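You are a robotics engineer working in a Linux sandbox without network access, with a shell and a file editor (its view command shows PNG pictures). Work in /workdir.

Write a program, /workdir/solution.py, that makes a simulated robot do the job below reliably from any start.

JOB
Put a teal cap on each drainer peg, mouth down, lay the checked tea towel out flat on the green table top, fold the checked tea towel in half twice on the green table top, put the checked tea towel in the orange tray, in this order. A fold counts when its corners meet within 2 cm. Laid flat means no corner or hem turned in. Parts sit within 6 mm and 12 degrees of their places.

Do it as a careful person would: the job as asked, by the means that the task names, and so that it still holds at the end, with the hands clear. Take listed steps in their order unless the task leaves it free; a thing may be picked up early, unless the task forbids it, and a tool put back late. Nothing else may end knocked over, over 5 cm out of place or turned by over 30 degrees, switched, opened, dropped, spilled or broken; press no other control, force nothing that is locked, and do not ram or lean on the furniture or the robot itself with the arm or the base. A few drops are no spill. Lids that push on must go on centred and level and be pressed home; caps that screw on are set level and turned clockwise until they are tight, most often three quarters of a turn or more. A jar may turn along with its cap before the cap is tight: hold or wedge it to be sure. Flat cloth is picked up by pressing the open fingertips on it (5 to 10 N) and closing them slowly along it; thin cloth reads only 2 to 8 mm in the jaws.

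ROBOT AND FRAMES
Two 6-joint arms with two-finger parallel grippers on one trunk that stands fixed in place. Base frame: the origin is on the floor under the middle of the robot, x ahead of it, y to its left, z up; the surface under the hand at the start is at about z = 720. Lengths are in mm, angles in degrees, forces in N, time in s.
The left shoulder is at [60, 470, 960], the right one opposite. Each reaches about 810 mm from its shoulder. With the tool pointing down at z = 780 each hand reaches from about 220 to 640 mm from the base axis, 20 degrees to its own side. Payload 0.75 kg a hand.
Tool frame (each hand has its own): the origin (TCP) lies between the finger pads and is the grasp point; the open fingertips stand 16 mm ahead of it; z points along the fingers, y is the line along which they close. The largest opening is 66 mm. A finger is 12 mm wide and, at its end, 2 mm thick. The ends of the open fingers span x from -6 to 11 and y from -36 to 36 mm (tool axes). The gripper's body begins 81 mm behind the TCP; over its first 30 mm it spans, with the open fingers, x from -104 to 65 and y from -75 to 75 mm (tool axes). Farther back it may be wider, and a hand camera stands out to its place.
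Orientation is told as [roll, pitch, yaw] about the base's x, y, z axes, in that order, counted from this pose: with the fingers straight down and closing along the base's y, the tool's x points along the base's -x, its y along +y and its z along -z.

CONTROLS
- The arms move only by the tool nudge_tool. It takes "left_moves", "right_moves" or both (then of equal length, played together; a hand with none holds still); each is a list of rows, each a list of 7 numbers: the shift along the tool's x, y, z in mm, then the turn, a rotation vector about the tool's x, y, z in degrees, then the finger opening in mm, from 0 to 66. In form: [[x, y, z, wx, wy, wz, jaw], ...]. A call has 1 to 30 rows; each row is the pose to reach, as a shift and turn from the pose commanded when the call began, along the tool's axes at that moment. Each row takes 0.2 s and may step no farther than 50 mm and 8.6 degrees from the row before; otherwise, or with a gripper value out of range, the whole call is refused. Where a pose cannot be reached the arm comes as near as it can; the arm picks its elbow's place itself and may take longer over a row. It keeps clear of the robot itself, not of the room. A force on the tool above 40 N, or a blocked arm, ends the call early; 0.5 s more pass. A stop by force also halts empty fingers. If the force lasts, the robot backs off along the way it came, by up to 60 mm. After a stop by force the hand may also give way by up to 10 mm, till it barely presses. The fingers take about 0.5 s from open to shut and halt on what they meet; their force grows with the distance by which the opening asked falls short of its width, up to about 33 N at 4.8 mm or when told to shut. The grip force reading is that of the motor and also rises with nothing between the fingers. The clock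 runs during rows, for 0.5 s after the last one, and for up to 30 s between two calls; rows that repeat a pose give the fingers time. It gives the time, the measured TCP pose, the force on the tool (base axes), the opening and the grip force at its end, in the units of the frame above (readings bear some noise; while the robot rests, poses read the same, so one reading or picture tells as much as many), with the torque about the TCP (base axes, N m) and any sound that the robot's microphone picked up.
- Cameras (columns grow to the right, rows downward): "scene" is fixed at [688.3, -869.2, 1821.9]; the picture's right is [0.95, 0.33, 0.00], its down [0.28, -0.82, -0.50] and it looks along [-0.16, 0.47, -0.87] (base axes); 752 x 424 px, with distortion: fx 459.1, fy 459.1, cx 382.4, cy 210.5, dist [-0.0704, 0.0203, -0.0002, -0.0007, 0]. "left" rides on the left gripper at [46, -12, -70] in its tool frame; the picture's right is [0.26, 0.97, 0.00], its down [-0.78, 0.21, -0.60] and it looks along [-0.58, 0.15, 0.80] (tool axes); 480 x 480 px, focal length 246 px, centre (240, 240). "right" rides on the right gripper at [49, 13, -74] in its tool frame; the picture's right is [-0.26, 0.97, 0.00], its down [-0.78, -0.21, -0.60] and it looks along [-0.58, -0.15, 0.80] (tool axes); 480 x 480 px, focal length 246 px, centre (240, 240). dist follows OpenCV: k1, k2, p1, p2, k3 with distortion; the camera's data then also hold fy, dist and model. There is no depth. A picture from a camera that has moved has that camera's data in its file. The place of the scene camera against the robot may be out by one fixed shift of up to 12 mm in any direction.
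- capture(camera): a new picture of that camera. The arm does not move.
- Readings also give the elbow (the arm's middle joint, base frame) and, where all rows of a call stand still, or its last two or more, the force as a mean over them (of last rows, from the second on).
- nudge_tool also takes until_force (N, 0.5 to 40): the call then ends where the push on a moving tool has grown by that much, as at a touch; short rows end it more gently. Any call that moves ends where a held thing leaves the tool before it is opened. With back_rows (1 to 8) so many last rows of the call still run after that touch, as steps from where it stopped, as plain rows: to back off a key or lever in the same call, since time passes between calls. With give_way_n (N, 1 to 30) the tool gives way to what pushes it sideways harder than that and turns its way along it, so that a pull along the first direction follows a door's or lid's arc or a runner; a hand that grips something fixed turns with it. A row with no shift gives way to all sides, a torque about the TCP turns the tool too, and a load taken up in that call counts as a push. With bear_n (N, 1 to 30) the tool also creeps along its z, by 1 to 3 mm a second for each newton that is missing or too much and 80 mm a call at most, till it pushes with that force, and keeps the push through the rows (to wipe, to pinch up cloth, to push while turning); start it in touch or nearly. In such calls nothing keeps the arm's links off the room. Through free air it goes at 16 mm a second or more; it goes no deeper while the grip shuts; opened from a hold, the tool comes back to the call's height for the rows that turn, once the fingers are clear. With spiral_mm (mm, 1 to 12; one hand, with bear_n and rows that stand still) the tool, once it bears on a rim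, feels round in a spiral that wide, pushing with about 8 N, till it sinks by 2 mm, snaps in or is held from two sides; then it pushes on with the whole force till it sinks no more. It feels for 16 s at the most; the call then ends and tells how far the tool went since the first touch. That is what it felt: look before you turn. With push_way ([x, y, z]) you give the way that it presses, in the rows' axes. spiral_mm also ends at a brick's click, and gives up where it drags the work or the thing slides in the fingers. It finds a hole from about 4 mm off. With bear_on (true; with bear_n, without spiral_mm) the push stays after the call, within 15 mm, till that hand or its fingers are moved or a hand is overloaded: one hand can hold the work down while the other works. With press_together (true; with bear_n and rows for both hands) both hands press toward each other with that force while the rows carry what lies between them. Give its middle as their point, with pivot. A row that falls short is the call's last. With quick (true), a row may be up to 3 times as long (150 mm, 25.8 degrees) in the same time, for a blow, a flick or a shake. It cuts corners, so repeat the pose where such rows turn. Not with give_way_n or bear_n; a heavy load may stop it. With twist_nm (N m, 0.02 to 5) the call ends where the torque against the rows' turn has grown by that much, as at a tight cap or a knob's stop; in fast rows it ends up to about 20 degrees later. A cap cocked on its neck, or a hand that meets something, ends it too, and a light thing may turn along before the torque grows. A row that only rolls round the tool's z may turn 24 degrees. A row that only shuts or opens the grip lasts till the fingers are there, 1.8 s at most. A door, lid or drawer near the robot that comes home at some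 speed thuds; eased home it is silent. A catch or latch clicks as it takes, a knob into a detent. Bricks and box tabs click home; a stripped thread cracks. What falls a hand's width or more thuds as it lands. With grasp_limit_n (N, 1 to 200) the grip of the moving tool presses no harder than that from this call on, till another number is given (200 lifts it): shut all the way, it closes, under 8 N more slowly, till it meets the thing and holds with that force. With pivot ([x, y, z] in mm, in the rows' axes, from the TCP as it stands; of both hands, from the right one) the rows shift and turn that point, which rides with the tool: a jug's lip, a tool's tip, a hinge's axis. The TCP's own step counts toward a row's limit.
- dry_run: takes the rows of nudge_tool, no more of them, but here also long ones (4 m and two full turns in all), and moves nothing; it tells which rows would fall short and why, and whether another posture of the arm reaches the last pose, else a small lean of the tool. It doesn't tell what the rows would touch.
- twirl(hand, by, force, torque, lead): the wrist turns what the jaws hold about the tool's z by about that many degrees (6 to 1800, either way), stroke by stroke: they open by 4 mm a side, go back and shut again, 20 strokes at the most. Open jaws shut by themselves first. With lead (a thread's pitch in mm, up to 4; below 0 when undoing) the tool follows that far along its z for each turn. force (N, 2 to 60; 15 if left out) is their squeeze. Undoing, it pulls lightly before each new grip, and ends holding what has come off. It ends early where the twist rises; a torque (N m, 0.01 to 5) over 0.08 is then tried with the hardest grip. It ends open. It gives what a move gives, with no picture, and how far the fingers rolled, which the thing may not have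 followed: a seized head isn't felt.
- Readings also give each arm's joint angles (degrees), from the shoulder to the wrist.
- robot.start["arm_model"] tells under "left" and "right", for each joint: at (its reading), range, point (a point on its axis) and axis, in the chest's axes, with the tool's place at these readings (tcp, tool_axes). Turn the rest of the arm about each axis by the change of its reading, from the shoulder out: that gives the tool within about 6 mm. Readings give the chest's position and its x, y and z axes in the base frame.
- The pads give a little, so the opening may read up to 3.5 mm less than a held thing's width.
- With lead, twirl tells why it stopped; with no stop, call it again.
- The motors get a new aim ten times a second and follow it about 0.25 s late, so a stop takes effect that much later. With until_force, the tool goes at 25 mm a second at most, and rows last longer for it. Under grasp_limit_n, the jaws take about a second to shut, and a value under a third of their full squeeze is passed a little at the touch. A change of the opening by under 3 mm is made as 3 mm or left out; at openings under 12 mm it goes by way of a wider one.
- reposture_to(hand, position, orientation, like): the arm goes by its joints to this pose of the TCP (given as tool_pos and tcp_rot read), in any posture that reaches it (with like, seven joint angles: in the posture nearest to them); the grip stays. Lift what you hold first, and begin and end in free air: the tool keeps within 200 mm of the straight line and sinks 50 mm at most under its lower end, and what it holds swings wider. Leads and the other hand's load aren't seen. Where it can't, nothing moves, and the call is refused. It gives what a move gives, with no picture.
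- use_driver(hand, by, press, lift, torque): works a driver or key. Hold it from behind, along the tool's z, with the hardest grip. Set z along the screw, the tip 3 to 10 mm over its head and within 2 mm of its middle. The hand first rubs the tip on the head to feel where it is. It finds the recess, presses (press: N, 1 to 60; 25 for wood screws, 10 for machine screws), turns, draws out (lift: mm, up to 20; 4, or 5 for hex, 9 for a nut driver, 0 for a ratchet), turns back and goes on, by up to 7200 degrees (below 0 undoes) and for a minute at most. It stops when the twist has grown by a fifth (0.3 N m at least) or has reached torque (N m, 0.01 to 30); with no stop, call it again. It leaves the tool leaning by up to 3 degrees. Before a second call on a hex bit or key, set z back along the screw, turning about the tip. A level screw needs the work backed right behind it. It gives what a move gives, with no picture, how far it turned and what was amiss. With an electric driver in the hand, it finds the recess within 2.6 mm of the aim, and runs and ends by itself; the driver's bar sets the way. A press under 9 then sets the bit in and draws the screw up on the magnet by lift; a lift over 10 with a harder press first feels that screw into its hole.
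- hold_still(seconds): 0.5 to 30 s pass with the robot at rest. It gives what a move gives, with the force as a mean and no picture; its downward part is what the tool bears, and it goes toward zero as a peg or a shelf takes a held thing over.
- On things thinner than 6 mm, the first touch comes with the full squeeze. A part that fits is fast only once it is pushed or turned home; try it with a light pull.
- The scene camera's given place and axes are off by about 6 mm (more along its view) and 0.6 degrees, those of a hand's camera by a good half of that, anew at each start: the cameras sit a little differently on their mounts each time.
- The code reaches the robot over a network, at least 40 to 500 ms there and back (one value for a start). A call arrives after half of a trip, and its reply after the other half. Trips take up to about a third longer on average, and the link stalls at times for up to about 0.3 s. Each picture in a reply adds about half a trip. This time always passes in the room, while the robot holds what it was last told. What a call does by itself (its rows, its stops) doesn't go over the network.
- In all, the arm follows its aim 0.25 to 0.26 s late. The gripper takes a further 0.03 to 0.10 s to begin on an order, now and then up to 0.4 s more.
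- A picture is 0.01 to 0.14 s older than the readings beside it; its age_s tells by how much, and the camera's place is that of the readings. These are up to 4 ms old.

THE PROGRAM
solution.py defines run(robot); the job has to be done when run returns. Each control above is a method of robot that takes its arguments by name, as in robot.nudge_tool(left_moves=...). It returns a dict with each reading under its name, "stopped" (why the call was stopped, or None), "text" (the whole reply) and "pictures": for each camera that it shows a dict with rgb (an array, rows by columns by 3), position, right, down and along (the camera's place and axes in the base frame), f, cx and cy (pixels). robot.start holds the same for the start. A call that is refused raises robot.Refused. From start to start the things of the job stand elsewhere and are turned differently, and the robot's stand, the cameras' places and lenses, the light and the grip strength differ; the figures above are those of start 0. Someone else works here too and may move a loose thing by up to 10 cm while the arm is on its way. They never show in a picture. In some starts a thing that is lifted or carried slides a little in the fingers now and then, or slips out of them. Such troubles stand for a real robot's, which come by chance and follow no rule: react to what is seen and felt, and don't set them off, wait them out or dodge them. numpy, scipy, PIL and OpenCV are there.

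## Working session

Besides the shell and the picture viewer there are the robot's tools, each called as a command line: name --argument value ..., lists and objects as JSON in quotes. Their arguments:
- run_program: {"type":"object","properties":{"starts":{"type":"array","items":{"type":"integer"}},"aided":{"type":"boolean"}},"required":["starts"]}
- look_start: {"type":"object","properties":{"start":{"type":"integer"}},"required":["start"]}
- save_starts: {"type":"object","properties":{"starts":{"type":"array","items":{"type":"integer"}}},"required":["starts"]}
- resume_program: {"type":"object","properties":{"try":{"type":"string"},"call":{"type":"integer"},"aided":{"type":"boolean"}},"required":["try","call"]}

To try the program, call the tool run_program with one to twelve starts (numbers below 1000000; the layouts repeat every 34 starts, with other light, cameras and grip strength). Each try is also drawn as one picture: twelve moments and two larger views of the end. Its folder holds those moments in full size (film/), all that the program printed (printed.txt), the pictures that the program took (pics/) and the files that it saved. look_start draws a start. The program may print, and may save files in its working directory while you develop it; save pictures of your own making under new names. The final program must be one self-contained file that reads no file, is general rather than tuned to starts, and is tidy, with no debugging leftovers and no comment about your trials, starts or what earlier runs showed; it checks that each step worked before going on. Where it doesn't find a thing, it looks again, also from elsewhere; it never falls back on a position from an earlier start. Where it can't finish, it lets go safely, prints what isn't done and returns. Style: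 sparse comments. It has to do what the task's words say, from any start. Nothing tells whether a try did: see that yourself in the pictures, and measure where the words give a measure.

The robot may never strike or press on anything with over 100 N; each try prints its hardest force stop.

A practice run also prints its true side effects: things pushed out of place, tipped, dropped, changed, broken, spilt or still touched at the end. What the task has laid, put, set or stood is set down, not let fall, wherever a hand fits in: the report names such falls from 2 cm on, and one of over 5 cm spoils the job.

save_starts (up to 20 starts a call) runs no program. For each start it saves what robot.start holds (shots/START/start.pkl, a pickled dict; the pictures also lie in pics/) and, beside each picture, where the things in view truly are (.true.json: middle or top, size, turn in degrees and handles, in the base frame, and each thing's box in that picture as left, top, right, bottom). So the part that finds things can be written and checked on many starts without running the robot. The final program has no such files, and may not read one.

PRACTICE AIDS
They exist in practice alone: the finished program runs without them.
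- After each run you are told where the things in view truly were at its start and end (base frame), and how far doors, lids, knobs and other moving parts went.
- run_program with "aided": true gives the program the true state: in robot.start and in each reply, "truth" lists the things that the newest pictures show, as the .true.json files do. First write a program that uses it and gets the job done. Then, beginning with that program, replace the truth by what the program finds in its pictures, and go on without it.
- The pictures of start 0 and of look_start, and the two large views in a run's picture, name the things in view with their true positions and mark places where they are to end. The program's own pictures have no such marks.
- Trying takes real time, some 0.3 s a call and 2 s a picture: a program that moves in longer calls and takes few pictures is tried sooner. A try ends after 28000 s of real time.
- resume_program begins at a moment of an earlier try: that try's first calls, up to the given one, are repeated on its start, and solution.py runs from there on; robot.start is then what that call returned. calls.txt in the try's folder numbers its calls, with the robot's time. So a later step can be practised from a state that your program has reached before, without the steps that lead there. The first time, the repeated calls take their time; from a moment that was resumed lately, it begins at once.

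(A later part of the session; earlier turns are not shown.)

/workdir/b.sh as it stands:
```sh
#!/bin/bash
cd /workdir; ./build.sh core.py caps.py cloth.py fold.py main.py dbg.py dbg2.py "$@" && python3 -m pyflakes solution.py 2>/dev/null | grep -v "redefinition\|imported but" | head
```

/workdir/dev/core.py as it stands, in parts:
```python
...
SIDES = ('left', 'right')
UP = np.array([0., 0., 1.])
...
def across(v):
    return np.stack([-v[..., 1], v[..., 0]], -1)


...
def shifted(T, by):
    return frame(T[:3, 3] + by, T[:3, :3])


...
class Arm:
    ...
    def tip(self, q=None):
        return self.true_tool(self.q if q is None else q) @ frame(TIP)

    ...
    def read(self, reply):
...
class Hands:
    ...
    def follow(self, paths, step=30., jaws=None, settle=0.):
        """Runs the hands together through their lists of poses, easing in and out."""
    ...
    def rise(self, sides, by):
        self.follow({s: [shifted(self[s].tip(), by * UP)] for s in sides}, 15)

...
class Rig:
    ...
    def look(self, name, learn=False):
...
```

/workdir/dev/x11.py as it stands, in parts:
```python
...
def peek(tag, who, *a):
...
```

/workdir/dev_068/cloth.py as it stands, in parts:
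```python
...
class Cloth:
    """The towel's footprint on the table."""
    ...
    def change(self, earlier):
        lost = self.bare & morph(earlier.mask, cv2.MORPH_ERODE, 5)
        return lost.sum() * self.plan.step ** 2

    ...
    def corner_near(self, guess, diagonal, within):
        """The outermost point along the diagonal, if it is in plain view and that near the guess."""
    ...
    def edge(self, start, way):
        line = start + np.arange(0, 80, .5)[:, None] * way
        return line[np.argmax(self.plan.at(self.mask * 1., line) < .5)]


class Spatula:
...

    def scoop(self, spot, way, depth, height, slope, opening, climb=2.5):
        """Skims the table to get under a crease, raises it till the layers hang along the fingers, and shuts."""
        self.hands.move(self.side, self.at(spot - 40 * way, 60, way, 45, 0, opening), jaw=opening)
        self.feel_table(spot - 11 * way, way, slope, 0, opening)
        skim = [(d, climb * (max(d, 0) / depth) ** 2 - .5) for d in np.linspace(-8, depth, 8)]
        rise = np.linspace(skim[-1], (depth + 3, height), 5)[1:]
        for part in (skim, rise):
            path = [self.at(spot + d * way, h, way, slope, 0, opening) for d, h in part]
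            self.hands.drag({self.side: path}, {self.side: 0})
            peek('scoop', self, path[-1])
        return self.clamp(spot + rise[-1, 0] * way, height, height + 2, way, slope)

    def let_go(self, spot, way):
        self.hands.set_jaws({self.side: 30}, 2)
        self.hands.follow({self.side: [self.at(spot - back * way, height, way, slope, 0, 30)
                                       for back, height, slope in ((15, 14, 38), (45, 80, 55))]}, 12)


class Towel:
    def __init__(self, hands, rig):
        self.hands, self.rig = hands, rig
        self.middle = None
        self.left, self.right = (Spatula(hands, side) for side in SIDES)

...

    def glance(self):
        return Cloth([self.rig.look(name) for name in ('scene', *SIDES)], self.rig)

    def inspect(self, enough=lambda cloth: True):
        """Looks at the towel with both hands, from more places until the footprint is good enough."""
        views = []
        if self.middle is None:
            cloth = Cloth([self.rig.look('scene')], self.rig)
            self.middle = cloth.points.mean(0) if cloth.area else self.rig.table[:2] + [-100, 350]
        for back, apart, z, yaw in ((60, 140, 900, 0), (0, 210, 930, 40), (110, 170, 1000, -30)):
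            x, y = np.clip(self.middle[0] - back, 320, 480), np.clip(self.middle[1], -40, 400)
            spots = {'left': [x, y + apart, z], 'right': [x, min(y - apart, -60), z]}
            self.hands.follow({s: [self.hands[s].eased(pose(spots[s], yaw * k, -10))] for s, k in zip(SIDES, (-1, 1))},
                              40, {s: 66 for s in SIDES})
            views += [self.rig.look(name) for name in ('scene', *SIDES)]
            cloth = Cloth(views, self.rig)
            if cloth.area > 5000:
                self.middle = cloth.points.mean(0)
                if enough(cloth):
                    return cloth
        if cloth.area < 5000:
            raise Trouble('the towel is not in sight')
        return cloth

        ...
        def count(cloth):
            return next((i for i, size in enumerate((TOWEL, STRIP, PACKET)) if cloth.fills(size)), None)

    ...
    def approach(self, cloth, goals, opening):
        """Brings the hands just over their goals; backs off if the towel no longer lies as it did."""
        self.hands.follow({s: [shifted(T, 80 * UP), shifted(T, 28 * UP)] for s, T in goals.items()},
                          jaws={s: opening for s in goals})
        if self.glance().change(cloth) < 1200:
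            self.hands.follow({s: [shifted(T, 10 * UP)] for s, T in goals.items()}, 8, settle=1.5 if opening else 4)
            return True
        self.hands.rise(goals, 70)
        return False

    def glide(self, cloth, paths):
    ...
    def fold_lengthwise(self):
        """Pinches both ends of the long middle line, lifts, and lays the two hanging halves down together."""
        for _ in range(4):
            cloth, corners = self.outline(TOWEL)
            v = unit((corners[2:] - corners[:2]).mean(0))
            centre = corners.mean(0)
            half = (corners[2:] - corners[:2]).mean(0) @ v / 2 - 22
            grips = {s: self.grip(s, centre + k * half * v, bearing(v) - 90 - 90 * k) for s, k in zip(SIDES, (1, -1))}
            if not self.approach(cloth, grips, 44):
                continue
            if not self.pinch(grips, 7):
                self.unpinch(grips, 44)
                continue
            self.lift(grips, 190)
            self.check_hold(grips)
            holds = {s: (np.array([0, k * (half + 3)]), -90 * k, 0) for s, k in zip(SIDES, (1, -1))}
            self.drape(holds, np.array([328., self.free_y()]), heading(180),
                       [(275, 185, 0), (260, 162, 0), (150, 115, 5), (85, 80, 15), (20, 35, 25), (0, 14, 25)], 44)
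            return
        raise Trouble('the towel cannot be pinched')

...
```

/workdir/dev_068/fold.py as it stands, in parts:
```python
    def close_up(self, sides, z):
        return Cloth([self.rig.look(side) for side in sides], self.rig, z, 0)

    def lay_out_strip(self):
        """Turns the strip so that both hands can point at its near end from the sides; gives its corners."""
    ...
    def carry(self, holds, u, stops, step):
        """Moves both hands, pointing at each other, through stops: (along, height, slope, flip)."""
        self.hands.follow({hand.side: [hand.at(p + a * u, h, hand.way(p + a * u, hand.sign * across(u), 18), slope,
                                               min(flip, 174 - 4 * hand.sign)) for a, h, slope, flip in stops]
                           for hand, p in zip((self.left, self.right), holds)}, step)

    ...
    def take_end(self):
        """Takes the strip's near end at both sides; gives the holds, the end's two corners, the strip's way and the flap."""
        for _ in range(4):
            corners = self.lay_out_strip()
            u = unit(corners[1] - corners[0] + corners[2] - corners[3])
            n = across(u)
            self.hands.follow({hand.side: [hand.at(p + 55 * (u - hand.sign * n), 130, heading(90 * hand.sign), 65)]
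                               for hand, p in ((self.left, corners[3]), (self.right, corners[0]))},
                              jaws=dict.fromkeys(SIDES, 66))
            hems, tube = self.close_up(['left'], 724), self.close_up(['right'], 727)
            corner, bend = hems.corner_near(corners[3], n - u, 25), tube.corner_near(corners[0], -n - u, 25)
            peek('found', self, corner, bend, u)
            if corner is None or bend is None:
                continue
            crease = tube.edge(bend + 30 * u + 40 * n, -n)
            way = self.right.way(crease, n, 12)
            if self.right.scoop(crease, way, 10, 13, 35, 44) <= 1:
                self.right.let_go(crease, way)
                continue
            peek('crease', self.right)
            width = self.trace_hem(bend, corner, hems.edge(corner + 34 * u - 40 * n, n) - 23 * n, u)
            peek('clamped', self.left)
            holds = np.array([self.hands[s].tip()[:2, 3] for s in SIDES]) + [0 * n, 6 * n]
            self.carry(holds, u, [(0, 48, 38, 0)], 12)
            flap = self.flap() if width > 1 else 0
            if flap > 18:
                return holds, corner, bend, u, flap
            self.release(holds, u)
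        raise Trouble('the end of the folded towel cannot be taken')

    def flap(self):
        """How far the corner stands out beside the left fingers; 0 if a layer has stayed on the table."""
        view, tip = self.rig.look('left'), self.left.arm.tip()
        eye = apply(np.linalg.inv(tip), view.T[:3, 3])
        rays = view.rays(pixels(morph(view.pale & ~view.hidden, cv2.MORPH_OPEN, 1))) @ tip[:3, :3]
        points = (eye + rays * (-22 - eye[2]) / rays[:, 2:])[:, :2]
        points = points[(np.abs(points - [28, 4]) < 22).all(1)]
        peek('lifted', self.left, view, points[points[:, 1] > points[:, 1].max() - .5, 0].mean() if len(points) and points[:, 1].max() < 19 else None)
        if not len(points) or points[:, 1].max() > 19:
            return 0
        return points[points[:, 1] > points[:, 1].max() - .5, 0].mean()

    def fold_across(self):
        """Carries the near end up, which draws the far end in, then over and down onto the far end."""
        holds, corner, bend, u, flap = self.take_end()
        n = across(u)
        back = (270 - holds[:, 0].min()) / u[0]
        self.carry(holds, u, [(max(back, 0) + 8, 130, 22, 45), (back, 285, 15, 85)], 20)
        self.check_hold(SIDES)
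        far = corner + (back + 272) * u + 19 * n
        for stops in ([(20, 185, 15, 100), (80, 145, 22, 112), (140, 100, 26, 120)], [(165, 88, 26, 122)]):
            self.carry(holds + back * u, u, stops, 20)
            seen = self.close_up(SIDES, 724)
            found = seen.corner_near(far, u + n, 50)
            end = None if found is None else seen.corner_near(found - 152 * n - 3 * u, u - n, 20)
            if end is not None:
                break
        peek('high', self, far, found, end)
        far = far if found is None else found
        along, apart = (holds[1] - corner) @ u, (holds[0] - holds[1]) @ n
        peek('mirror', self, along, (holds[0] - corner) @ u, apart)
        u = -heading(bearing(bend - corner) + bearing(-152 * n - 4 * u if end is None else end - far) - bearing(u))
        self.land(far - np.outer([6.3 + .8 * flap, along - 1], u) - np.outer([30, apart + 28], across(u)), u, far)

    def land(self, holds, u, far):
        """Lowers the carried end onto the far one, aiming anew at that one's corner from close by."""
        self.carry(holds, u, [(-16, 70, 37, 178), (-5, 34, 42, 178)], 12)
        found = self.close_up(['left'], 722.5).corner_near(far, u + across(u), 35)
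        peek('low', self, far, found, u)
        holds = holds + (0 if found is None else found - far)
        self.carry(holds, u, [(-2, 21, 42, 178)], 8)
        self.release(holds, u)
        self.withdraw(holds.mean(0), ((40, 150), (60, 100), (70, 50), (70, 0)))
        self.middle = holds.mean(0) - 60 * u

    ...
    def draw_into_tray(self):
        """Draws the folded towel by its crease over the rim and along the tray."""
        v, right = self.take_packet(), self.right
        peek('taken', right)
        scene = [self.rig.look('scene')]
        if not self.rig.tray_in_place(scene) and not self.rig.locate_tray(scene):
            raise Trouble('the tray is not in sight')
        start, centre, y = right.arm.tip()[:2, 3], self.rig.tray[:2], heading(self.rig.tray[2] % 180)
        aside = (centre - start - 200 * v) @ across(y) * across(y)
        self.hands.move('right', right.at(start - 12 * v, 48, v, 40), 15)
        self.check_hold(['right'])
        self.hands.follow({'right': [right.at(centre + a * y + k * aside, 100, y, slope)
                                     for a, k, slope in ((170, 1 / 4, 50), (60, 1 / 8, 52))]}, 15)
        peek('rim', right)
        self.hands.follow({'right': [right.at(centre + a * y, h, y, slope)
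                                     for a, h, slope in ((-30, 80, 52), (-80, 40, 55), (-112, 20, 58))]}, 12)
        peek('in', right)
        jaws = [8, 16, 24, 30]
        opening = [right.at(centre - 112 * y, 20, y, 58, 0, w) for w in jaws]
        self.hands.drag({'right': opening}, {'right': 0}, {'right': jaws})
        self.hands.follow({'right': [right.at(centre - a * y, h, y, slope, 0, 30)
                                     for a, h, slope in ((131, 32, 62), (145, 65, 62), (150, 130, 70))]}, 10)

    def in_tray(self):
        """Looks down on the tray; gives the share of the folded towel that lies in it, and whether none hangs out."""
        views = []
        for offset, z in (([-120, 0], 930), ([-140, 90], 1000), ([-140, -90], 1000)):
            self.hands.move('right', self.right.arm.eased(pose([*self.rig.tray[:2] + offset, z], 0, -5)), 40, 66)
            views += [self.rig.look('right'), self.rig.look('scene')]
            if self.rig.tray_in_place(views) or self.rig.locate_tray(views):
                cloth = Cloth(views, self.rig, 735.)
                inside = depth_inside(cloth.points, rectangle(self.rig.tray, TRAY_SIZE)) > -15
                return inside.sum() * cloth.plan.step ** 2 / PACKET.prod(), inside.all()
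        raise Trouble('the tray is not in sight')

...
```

View /workdir/v/m.png

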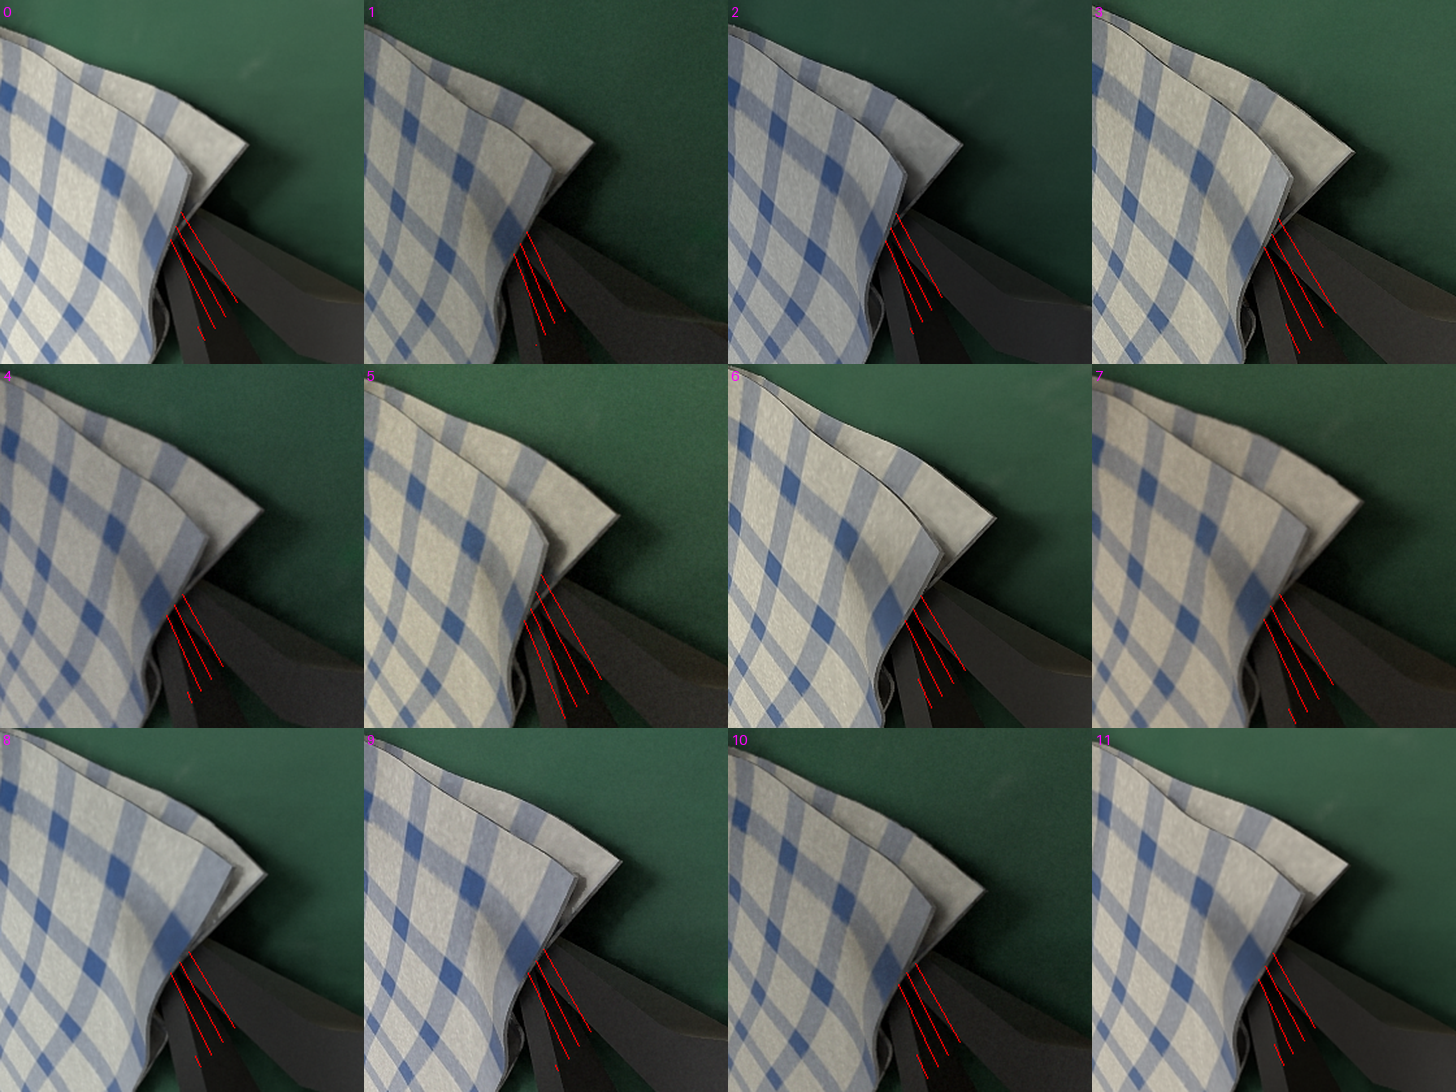

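```bash
cd /workdir && python3 - <<'E'
def edit(p,R):
    s=open(p).read()
    for a,b in R:
        assert s.count(a)==1,a; s=s.replace(a,b)
    open(p,'w').write(s)
edit('dev/cloth.py',[
("""        self.middle = None
        self.left""","""        self.middle, self.alarms = None, 0
        self.left"""),
("""    def glance(self):
        return Cloth([self.rig.look(name) for name in ('scene', *SIDES)], self.rig)
""","""    def look(self, *names):
        return [self.rig.look(name, learn=True) for name in names]
"""),
("cloth = Cloth([self.rig.look('scene')], self.rig)","cloth = Cloth(self.look('scene'), self.rig)"),
("views += [self.rig.look(name) for name in ('scene', *SIDES)]","views += self.look(*SIDES, 'scene')"),
("""        if self.glance().change(cloth) < 1200:
            self.hands.follow({s: [shifted(T, 10 * UP)] for s, T in goals.items()}, 8, settle=1.5 if opening else 4)
            return True
        self.hands.rise(goals, 70)
        return False
""","""        if Cloth(self.look(*SIDES, 'scene'), self.rig).change(cloth) > 1200 * (1 + self.alarms):
            self.alarms += 1
            self.hands.rise(goals, 70)
            return False
        self.alarms = 0
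        self.hands.follow({s: [shifted(T, 10 * UP)] for s, T in goals.items()}, 8, settle=1.5 if opening else 4)
        return True
"""),
("def scoop(self, spot, way, depth, height, slope, opening, climb=2.5):","def scoop(self, spot, way, depth, height, slope, opening, climb):"),
])
edit('dev/fold.py',[
("return Cloth([self.rig.look(side) for side in sides], self.rig, z, 0)","return Cloth(self.look(*sides), self.rig, z, 0)"),
("""        for _ in range(4):
            corners = self.lay_out_strip()""","""        misses = 0
        for _ in range(5):
            corners = self.lay_out_strip()"""),
("""            crease = tube.edge(bend + 30 * u + 40 * n, -n)
            way = self.right.way(crease, n, 12)
            if self.right.scoop(crease, way, 10, 13, 35, 44) <= 1:
                self.right.let_go(crease, way)
""","""            crease = tube.edge(bend + (30 + 5 * misses) * u + 40 * n, -n)
            way = self.right.way(crease, n, 12)
            if self.right.scoop(crease, way, 12 + 2 * misses, 13, 35, 44, 0 if misses else 2) <= 1:
                self.right.let_go(crease, way)
                misses += 1
"""),
("hems.edge(corner + 34 * u - 40 * n, n)","hems.edge(corner + 35 * u - 40 * n, n)"),
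("view, tip = self.rig.look('left'), self.left.arm.tip()","view, tip = self.look('left')[0], self.left.arm.tip()"),
("""        self.land(far - np.outer([6.3 + .8 * flap, along - 1], u) - np.outer([30, apart + 28], across(u)), u, far)
""","""        inside = 38 - flap / 4 + np.array([0, apart - 2])
        self.land(far - np.outer([6.3 + .8 * flap, along - 1], u) - np.outer(inside, across(u)), u, far)
"""),
("""        self.carry(holds, u, [(-16, 70, 37, 178), (-5, 34, 42, 178)], 12)
        found = self.close_up(['left'], 722.5).corner_near(far, u + across(u), 35)
        peek('low', self, far, found, u)
        holds = holds + (0 if found is None else found - far)
""","""        for stop in ((-16, 70, 37, 178), (-5, 34, 42, 178)):
            self.carry(holds, u, [stop], 12)
            found = self.close_up(['left'], 722.5).corner_near(far, u + across(u), 35)
            peek('low', self, far, found, u)
            if found is not None:
                holds, far = holds + found - far, found
"""),
("scene = [self.rig.look('scene')]","scene = self.look('scene')"),
("views += [self.rig.look('right'), self.rig.look('scene')]","views += self.look('right', 'scene')"),
])
E
sed -i 's/    if w > 1 or S\[.k.\] == 3: raise Dumped/    if w > 1 or S["k"] == 4: raise Dumped/' dev/x15.py; ./b.sh x11.py; python3 dev/fake2.py 040_start1 8 2>&1 | tail -3;  ./b.sh x11.py x15.py
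```

```text
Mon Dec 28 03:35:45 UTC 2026

left [30. 10. 98.  1. 46. -9.] [ 33.  35. 116.   7.  72.  28.]
right [  36.   22.   55.  -10.   66. -107.] [57. 56. 88. 13. 92. 90.]
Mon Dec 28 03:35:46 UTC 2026
```

resume_program --try "069_start308" --call 226 --aided true

```text
start 308: the program ran to its end; ended at 355 s after 20 calls; force stops 0; side effects: tea towel is still touched; picture: runs/072_start308/film.png
truly, at the start (base frame, mm): teal bottle cap middle [285.0, -468.0, 734.0], turned -90.0 degrees; teal bottle cap middle [275.0, -409.0, 734.0], turned -40.0 degrees; teal bottle cap middle [285.0, -350.0, 734.0], turned 10.0 degrees; teal bottle cap middle [275.0, -291.0, 734.0], turned 60.0 degrees; teal bottle cap middle [285.0, -232.0, 734.0], turned 110.0 degrees; checked tea towel middle [403.0, 267.0, 720.0], its own corners [[173.0, 186.0, 658.0], [566.0, 47.0, 722.0], [672.0, 346.0, 721.0], [231.0, 474.0, 698.0]], 100% lying open; green table top top [498.0, -150.0, 720.0], turned -90.0 degrees; orange tray top [563.0, -350.0, 724.0], turned 0.0 degrees; cap drainer middle [370.0, -350.0, 746.0], turned 0.0 degrees; draining board middle [328.0, -350.0, 724.0], turned 0.0 degrees; orange tray middle [563.0, -350.0, 735.0], turned 0.0 degrees; folded yellow t-shirt middle [421.0, -638.0, 751.0], turned -89.0 degrees; folded yellow t-shirt middle [419.0, -635.0, 730.0], turned -91.0 degrees
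truly, at the end (base frame, mm): teal bottle cap middle [370.0, -450.0, 759.0], turned -90.0 degrees; teal bottle cap middle [369.0, -398.0, 759.0], turned -38.0 degrees; teal bottle cap middle [371.0, -349.0, 759.0], turned 11.0 degrees; teal bottle cap middle [370.0, -300.0, 759.0], turned 60.0 degrees; teal bottle cap middle [370.0, -249.0, 759.0], turned 111.0 degrees; checked tea towel middle [512.0, 19.0, 722.0], its own corners [[760.0, -12.0, 721.0], [341.0, 171.0, 723.0], [326.0, 177.0, 721.0], [747.0, -5.0, 721.0]], 52% lying open; green table top top [498.0, -150.0, 720.0], turned -90.0 degrees; orange tray top [563.0, -350.0, 724.0], turned 0.0 degrees; draining board middle [328.0, -350.0, 724.0], turned 0.0 degrees; cap drainer middle [370.0, -350.0, 746.0], turned 0.0 degrees
---- live from call 20
19 calibrate [1.3, 2.3, 2.3, 1.8, 2.4, 2.3, 2.3, 2.9, 0.6, 2.0, inf, 1.7, 0.1]
19 locate_tray [64.7, -202.2, -90.3]
23 inspect strip [544, 83, 2] 156 top 16 gaps [-15, 1] [-16, -1] len 456
FOUND None theta -25 corner [2, 2] bend [8, -154] [[0, 0, 1], [16, 1, 3]]
  felt 1.3 [-5, -10, 13]
  scoop floor 1.3 miss [0.8, 0.4, 0.5] F [-4, -7, 5] [[0, 0, 1], [16, 1, 3]]
  scoop floor 1.3 miss [-0.8, -2.2, -8.5] F [-1, -3, -6] [[0, 0, 1], [16, 1, 3]]
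  scooped 2.3 spot [296.0, 19.7] way 76 tip [300.4, 36.2, 739.0] corners [[325, 177, 1], [340, 171, 3]] q [59, 45, 108, 151, 30, -76]
```

```bash
cd /workdir && cat dev/fake2.py; ./b.sh x11.py; python3 dev/fake2.py 040_start1 8 2>&1 | tail -12 | cut -c1-300
```

```text
# offline kinematic test of fold_across + put_in_tray with ideal perception. usage: fake2.py TRY [angle]
import sys, os, runpy, numpy as np, pickle, traceback
base = sys.argv[1]; ang = float(sys.argv[2]) if len(sys.argv) > 2 else 8
d = '/tmp/fake_start' + base.split('start')[-1]; os.makedirs(d, exist_ok=True); os.chdir(d); os.system('rm -f *.txt *.jpg')
G = {}; exec(compile(open('/workdir/solution.py').read(), 'solution.py', 'exec'), G)
R = G['load_rec']('/workdir/runs/%s/rec.pkl' % base)
class Fake:
    Refused = RuntimeError
    def __init__(s):
        s.old = R[:20]; s.start = R[0][2]; s.t = 0
        s.arms = {k: G['Arm'](k, s.start) for k in G['SIDES']}
        s.last = dict([r[2] for r in s.old if 'left_width' in r[2]][-1])
        for a in s.arms.values(): a.read(s.last)
        s.lo = {k: np.full(6, 999.) for k in s.arms}; s.hi = {k: np.full(6, -999.) for k in s.arms}
    def capture(s, camera): return [r[2] for r in s.old if r[1].get('camera') == camera][-1]
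    def nudge_tool(s, **k):
        for side, a in s.arms.items():
            if side + '_moves' in k:
                T0 = a.chain(a.q)[0]; prev = np.zeros(6); assert len(k[side + '_moves']) <= 30; n = len(k[side + '_moves'])
                for r in k[side + '_moves']:
                    assert np.linalg.norm(np.array(r[:3]) - prev[:3]) <= 50 and 0 <= r[6] <= 66, r
                    assert np.linalg.norm(G['rotvec'](G['turn'](prev[3:6]).T @ G['turn'](r[3:6]))) <= 8.6, r
                    prev = np.array(r[:6]); q0 = a.q; a.q = a.solve(T0 @ G['nudged'](r), a.q, True)
                    if np.abs(a.q - q0).max() > 22: print('fast joint', side, q0.round(), a.q.round())
                    s.lo[side] = np.minimum(s.lo[side], a.q); s.hi[side] = np.maximum(s.hi[side], a.q)
                s.last[side + '_joint angles'] = np.insert(a.q, 2, 0); s.last[side + '_tool_pos'] = a.chain(a.q)[0][:3, 3]; s.last[side + '_width'] = max(r[6], 2.3)
        s.t += .2 * n + .7; s.last['stopped'] = None; s.last['text'] = ''
        return dict(s.last)
F = Fake(); spy = G['Spy'](F); G['SPY'].append(spy); H = G['Hands'](spy); rig = G['Rig'](spy, H)
cache = '/tmp/cal_%s.pkl' % base
if os.path.exists(cache):
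    x, rig.tray = pickle.load(open(cache, 'rb')); rig.unpack(x); spy.n = 19
    for a in H.arms.values(): a.read(F.last); a.aim = a.q.copy()
else:
    rig.survey(); pickle.dump((rig.packed(), rig.tray), open(cache, 'wb'))
tw = G['Towel'](H, rig); rect = G['rectangle']; tw.beside = tw.free_y() - 325; rig.tray_in_place = lambda v: True
class C:
    def __init__(s, p): s.p = np.array(p, float); s.p[2] = (s.p[2] + 60) % 180 - 60; s.points = s.p[None, :2]
    def fit(s, size): return s.p.copy()
    def change(s, o): return 0
state = [C([400, tw.beside + 325, 90])]
def inspect(self, *a):
    x, y = np.clip(state[0].p[0] - 60, 320, 480), state[0].p[1]
    H.follow({s: [H[s].eased(G['pose'](p, 0, -10))] for s, p in (('left', [x, y + 140, 900]), ('right', [x, min(y - 140, -60), 900]))}, 40); return state[0]
T = G['Towel']; T.inspect = inspect; T.glance = lambda s: state[0]
sw = T.swivel
def swivel(self, cloth, place, goal, *a):
    sw(self, cloth, place, goal, *a); state[0] = C(goal + [0, 0, ang - 8])
T.swivel = swivel
def outline(self, size, cloth=None):
    p = state[0].p; a = G['wrap'](p[2], 90); return state[0], rect([*p[:2], a], size if abs(p[2]) < 45 else size[::-1])
T.outline = outline
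class CC:
    def __init__(s, *a): pass
    def corner_near(s, g, d, w): return g
    def edge(s, p, w): return p + 40 * w
G['Cloth'] = CC; rig.look = lambda k: None; G['peek'] = lambda *a: None; T.flap = lambda *a: 29.
try:
    state[0] = C([400, tw.beside + 325, 90]); tw.fold_across(); print('t', F.t); state[0] = C([440, 55, -20 + ang - 8]); tw.draw_into_tray(); print('t', F.t)
except Exception: print(traceback.format_exc()[-700:])
for k in F.lo: print(k, F.lo[k].round(), F.hi[k].round())

if len(sys.argv) > 3:
    old = H.send; cnt = [0, 0]
    def send(*a, **k):
        r = old(*a, **k); cnt[0] += 1
        if cnt[0] == cnt[1]: raise G['Trouble']('test')
        if cnt[0] > cnt[1] > 0: low.append(min(min(x.tip()[2, 3], G['apply'](x.tip(), G['BODY'])[:, 2].min()) for x in H.arms.values()) - 720)
        return r
    H.send = send
    for k in range(2, 75, 2):
        cnt[:] = 0, k; low = []; tw.left.floor = tw.right.floor = 725.; state[0] = C([400, tw.beside + 325, 90])
        try: tw.fold_across(); state[0] = C([440, 55, -20]); tw.draw_into_tray(); break
        except G['Trouble'] as e: pass
        res = [G['attempt'](a) for a in (H.set_down, H.back_out, H.unwind)]
        print(k, res, np.round(low), [int(np.linalg.norm(x.tip()[:3, 3] - x.parked[:3, 3])) for x in H.arms.values()])
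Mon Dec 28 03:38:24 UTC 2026
    if self.approach(cloth, starts, 0):
       ~~~~~~~~~~~~~^^^^^^^^^^^^^^^^^^
  File "solution.py", line 1182, in approach
    if Cloth(self.look(*SIDES, 'scene'), self.rig).change(cloth) > 1200 * (1 + self.alarms):
             ~~~~~~~~~^^^^^^^^^^^^^^^^^
  File "solution.py", line 1148, in look
    return [self.rig.look(name, learn=True) for name in names]
            ~~~~~~~~~~~~~^^^^^^^^^^^^^^^^^^
TypeError: <lambda>() got an unexpected keyword argument 'learn'

left [30. 10. 98.  1. 46. -9.] [ 33.  35. 116.   7.  72.  28.]
right [  36.   22.   55.  -10.   66. -107.] [57. 56. 88. 13. 92. 90.]
```

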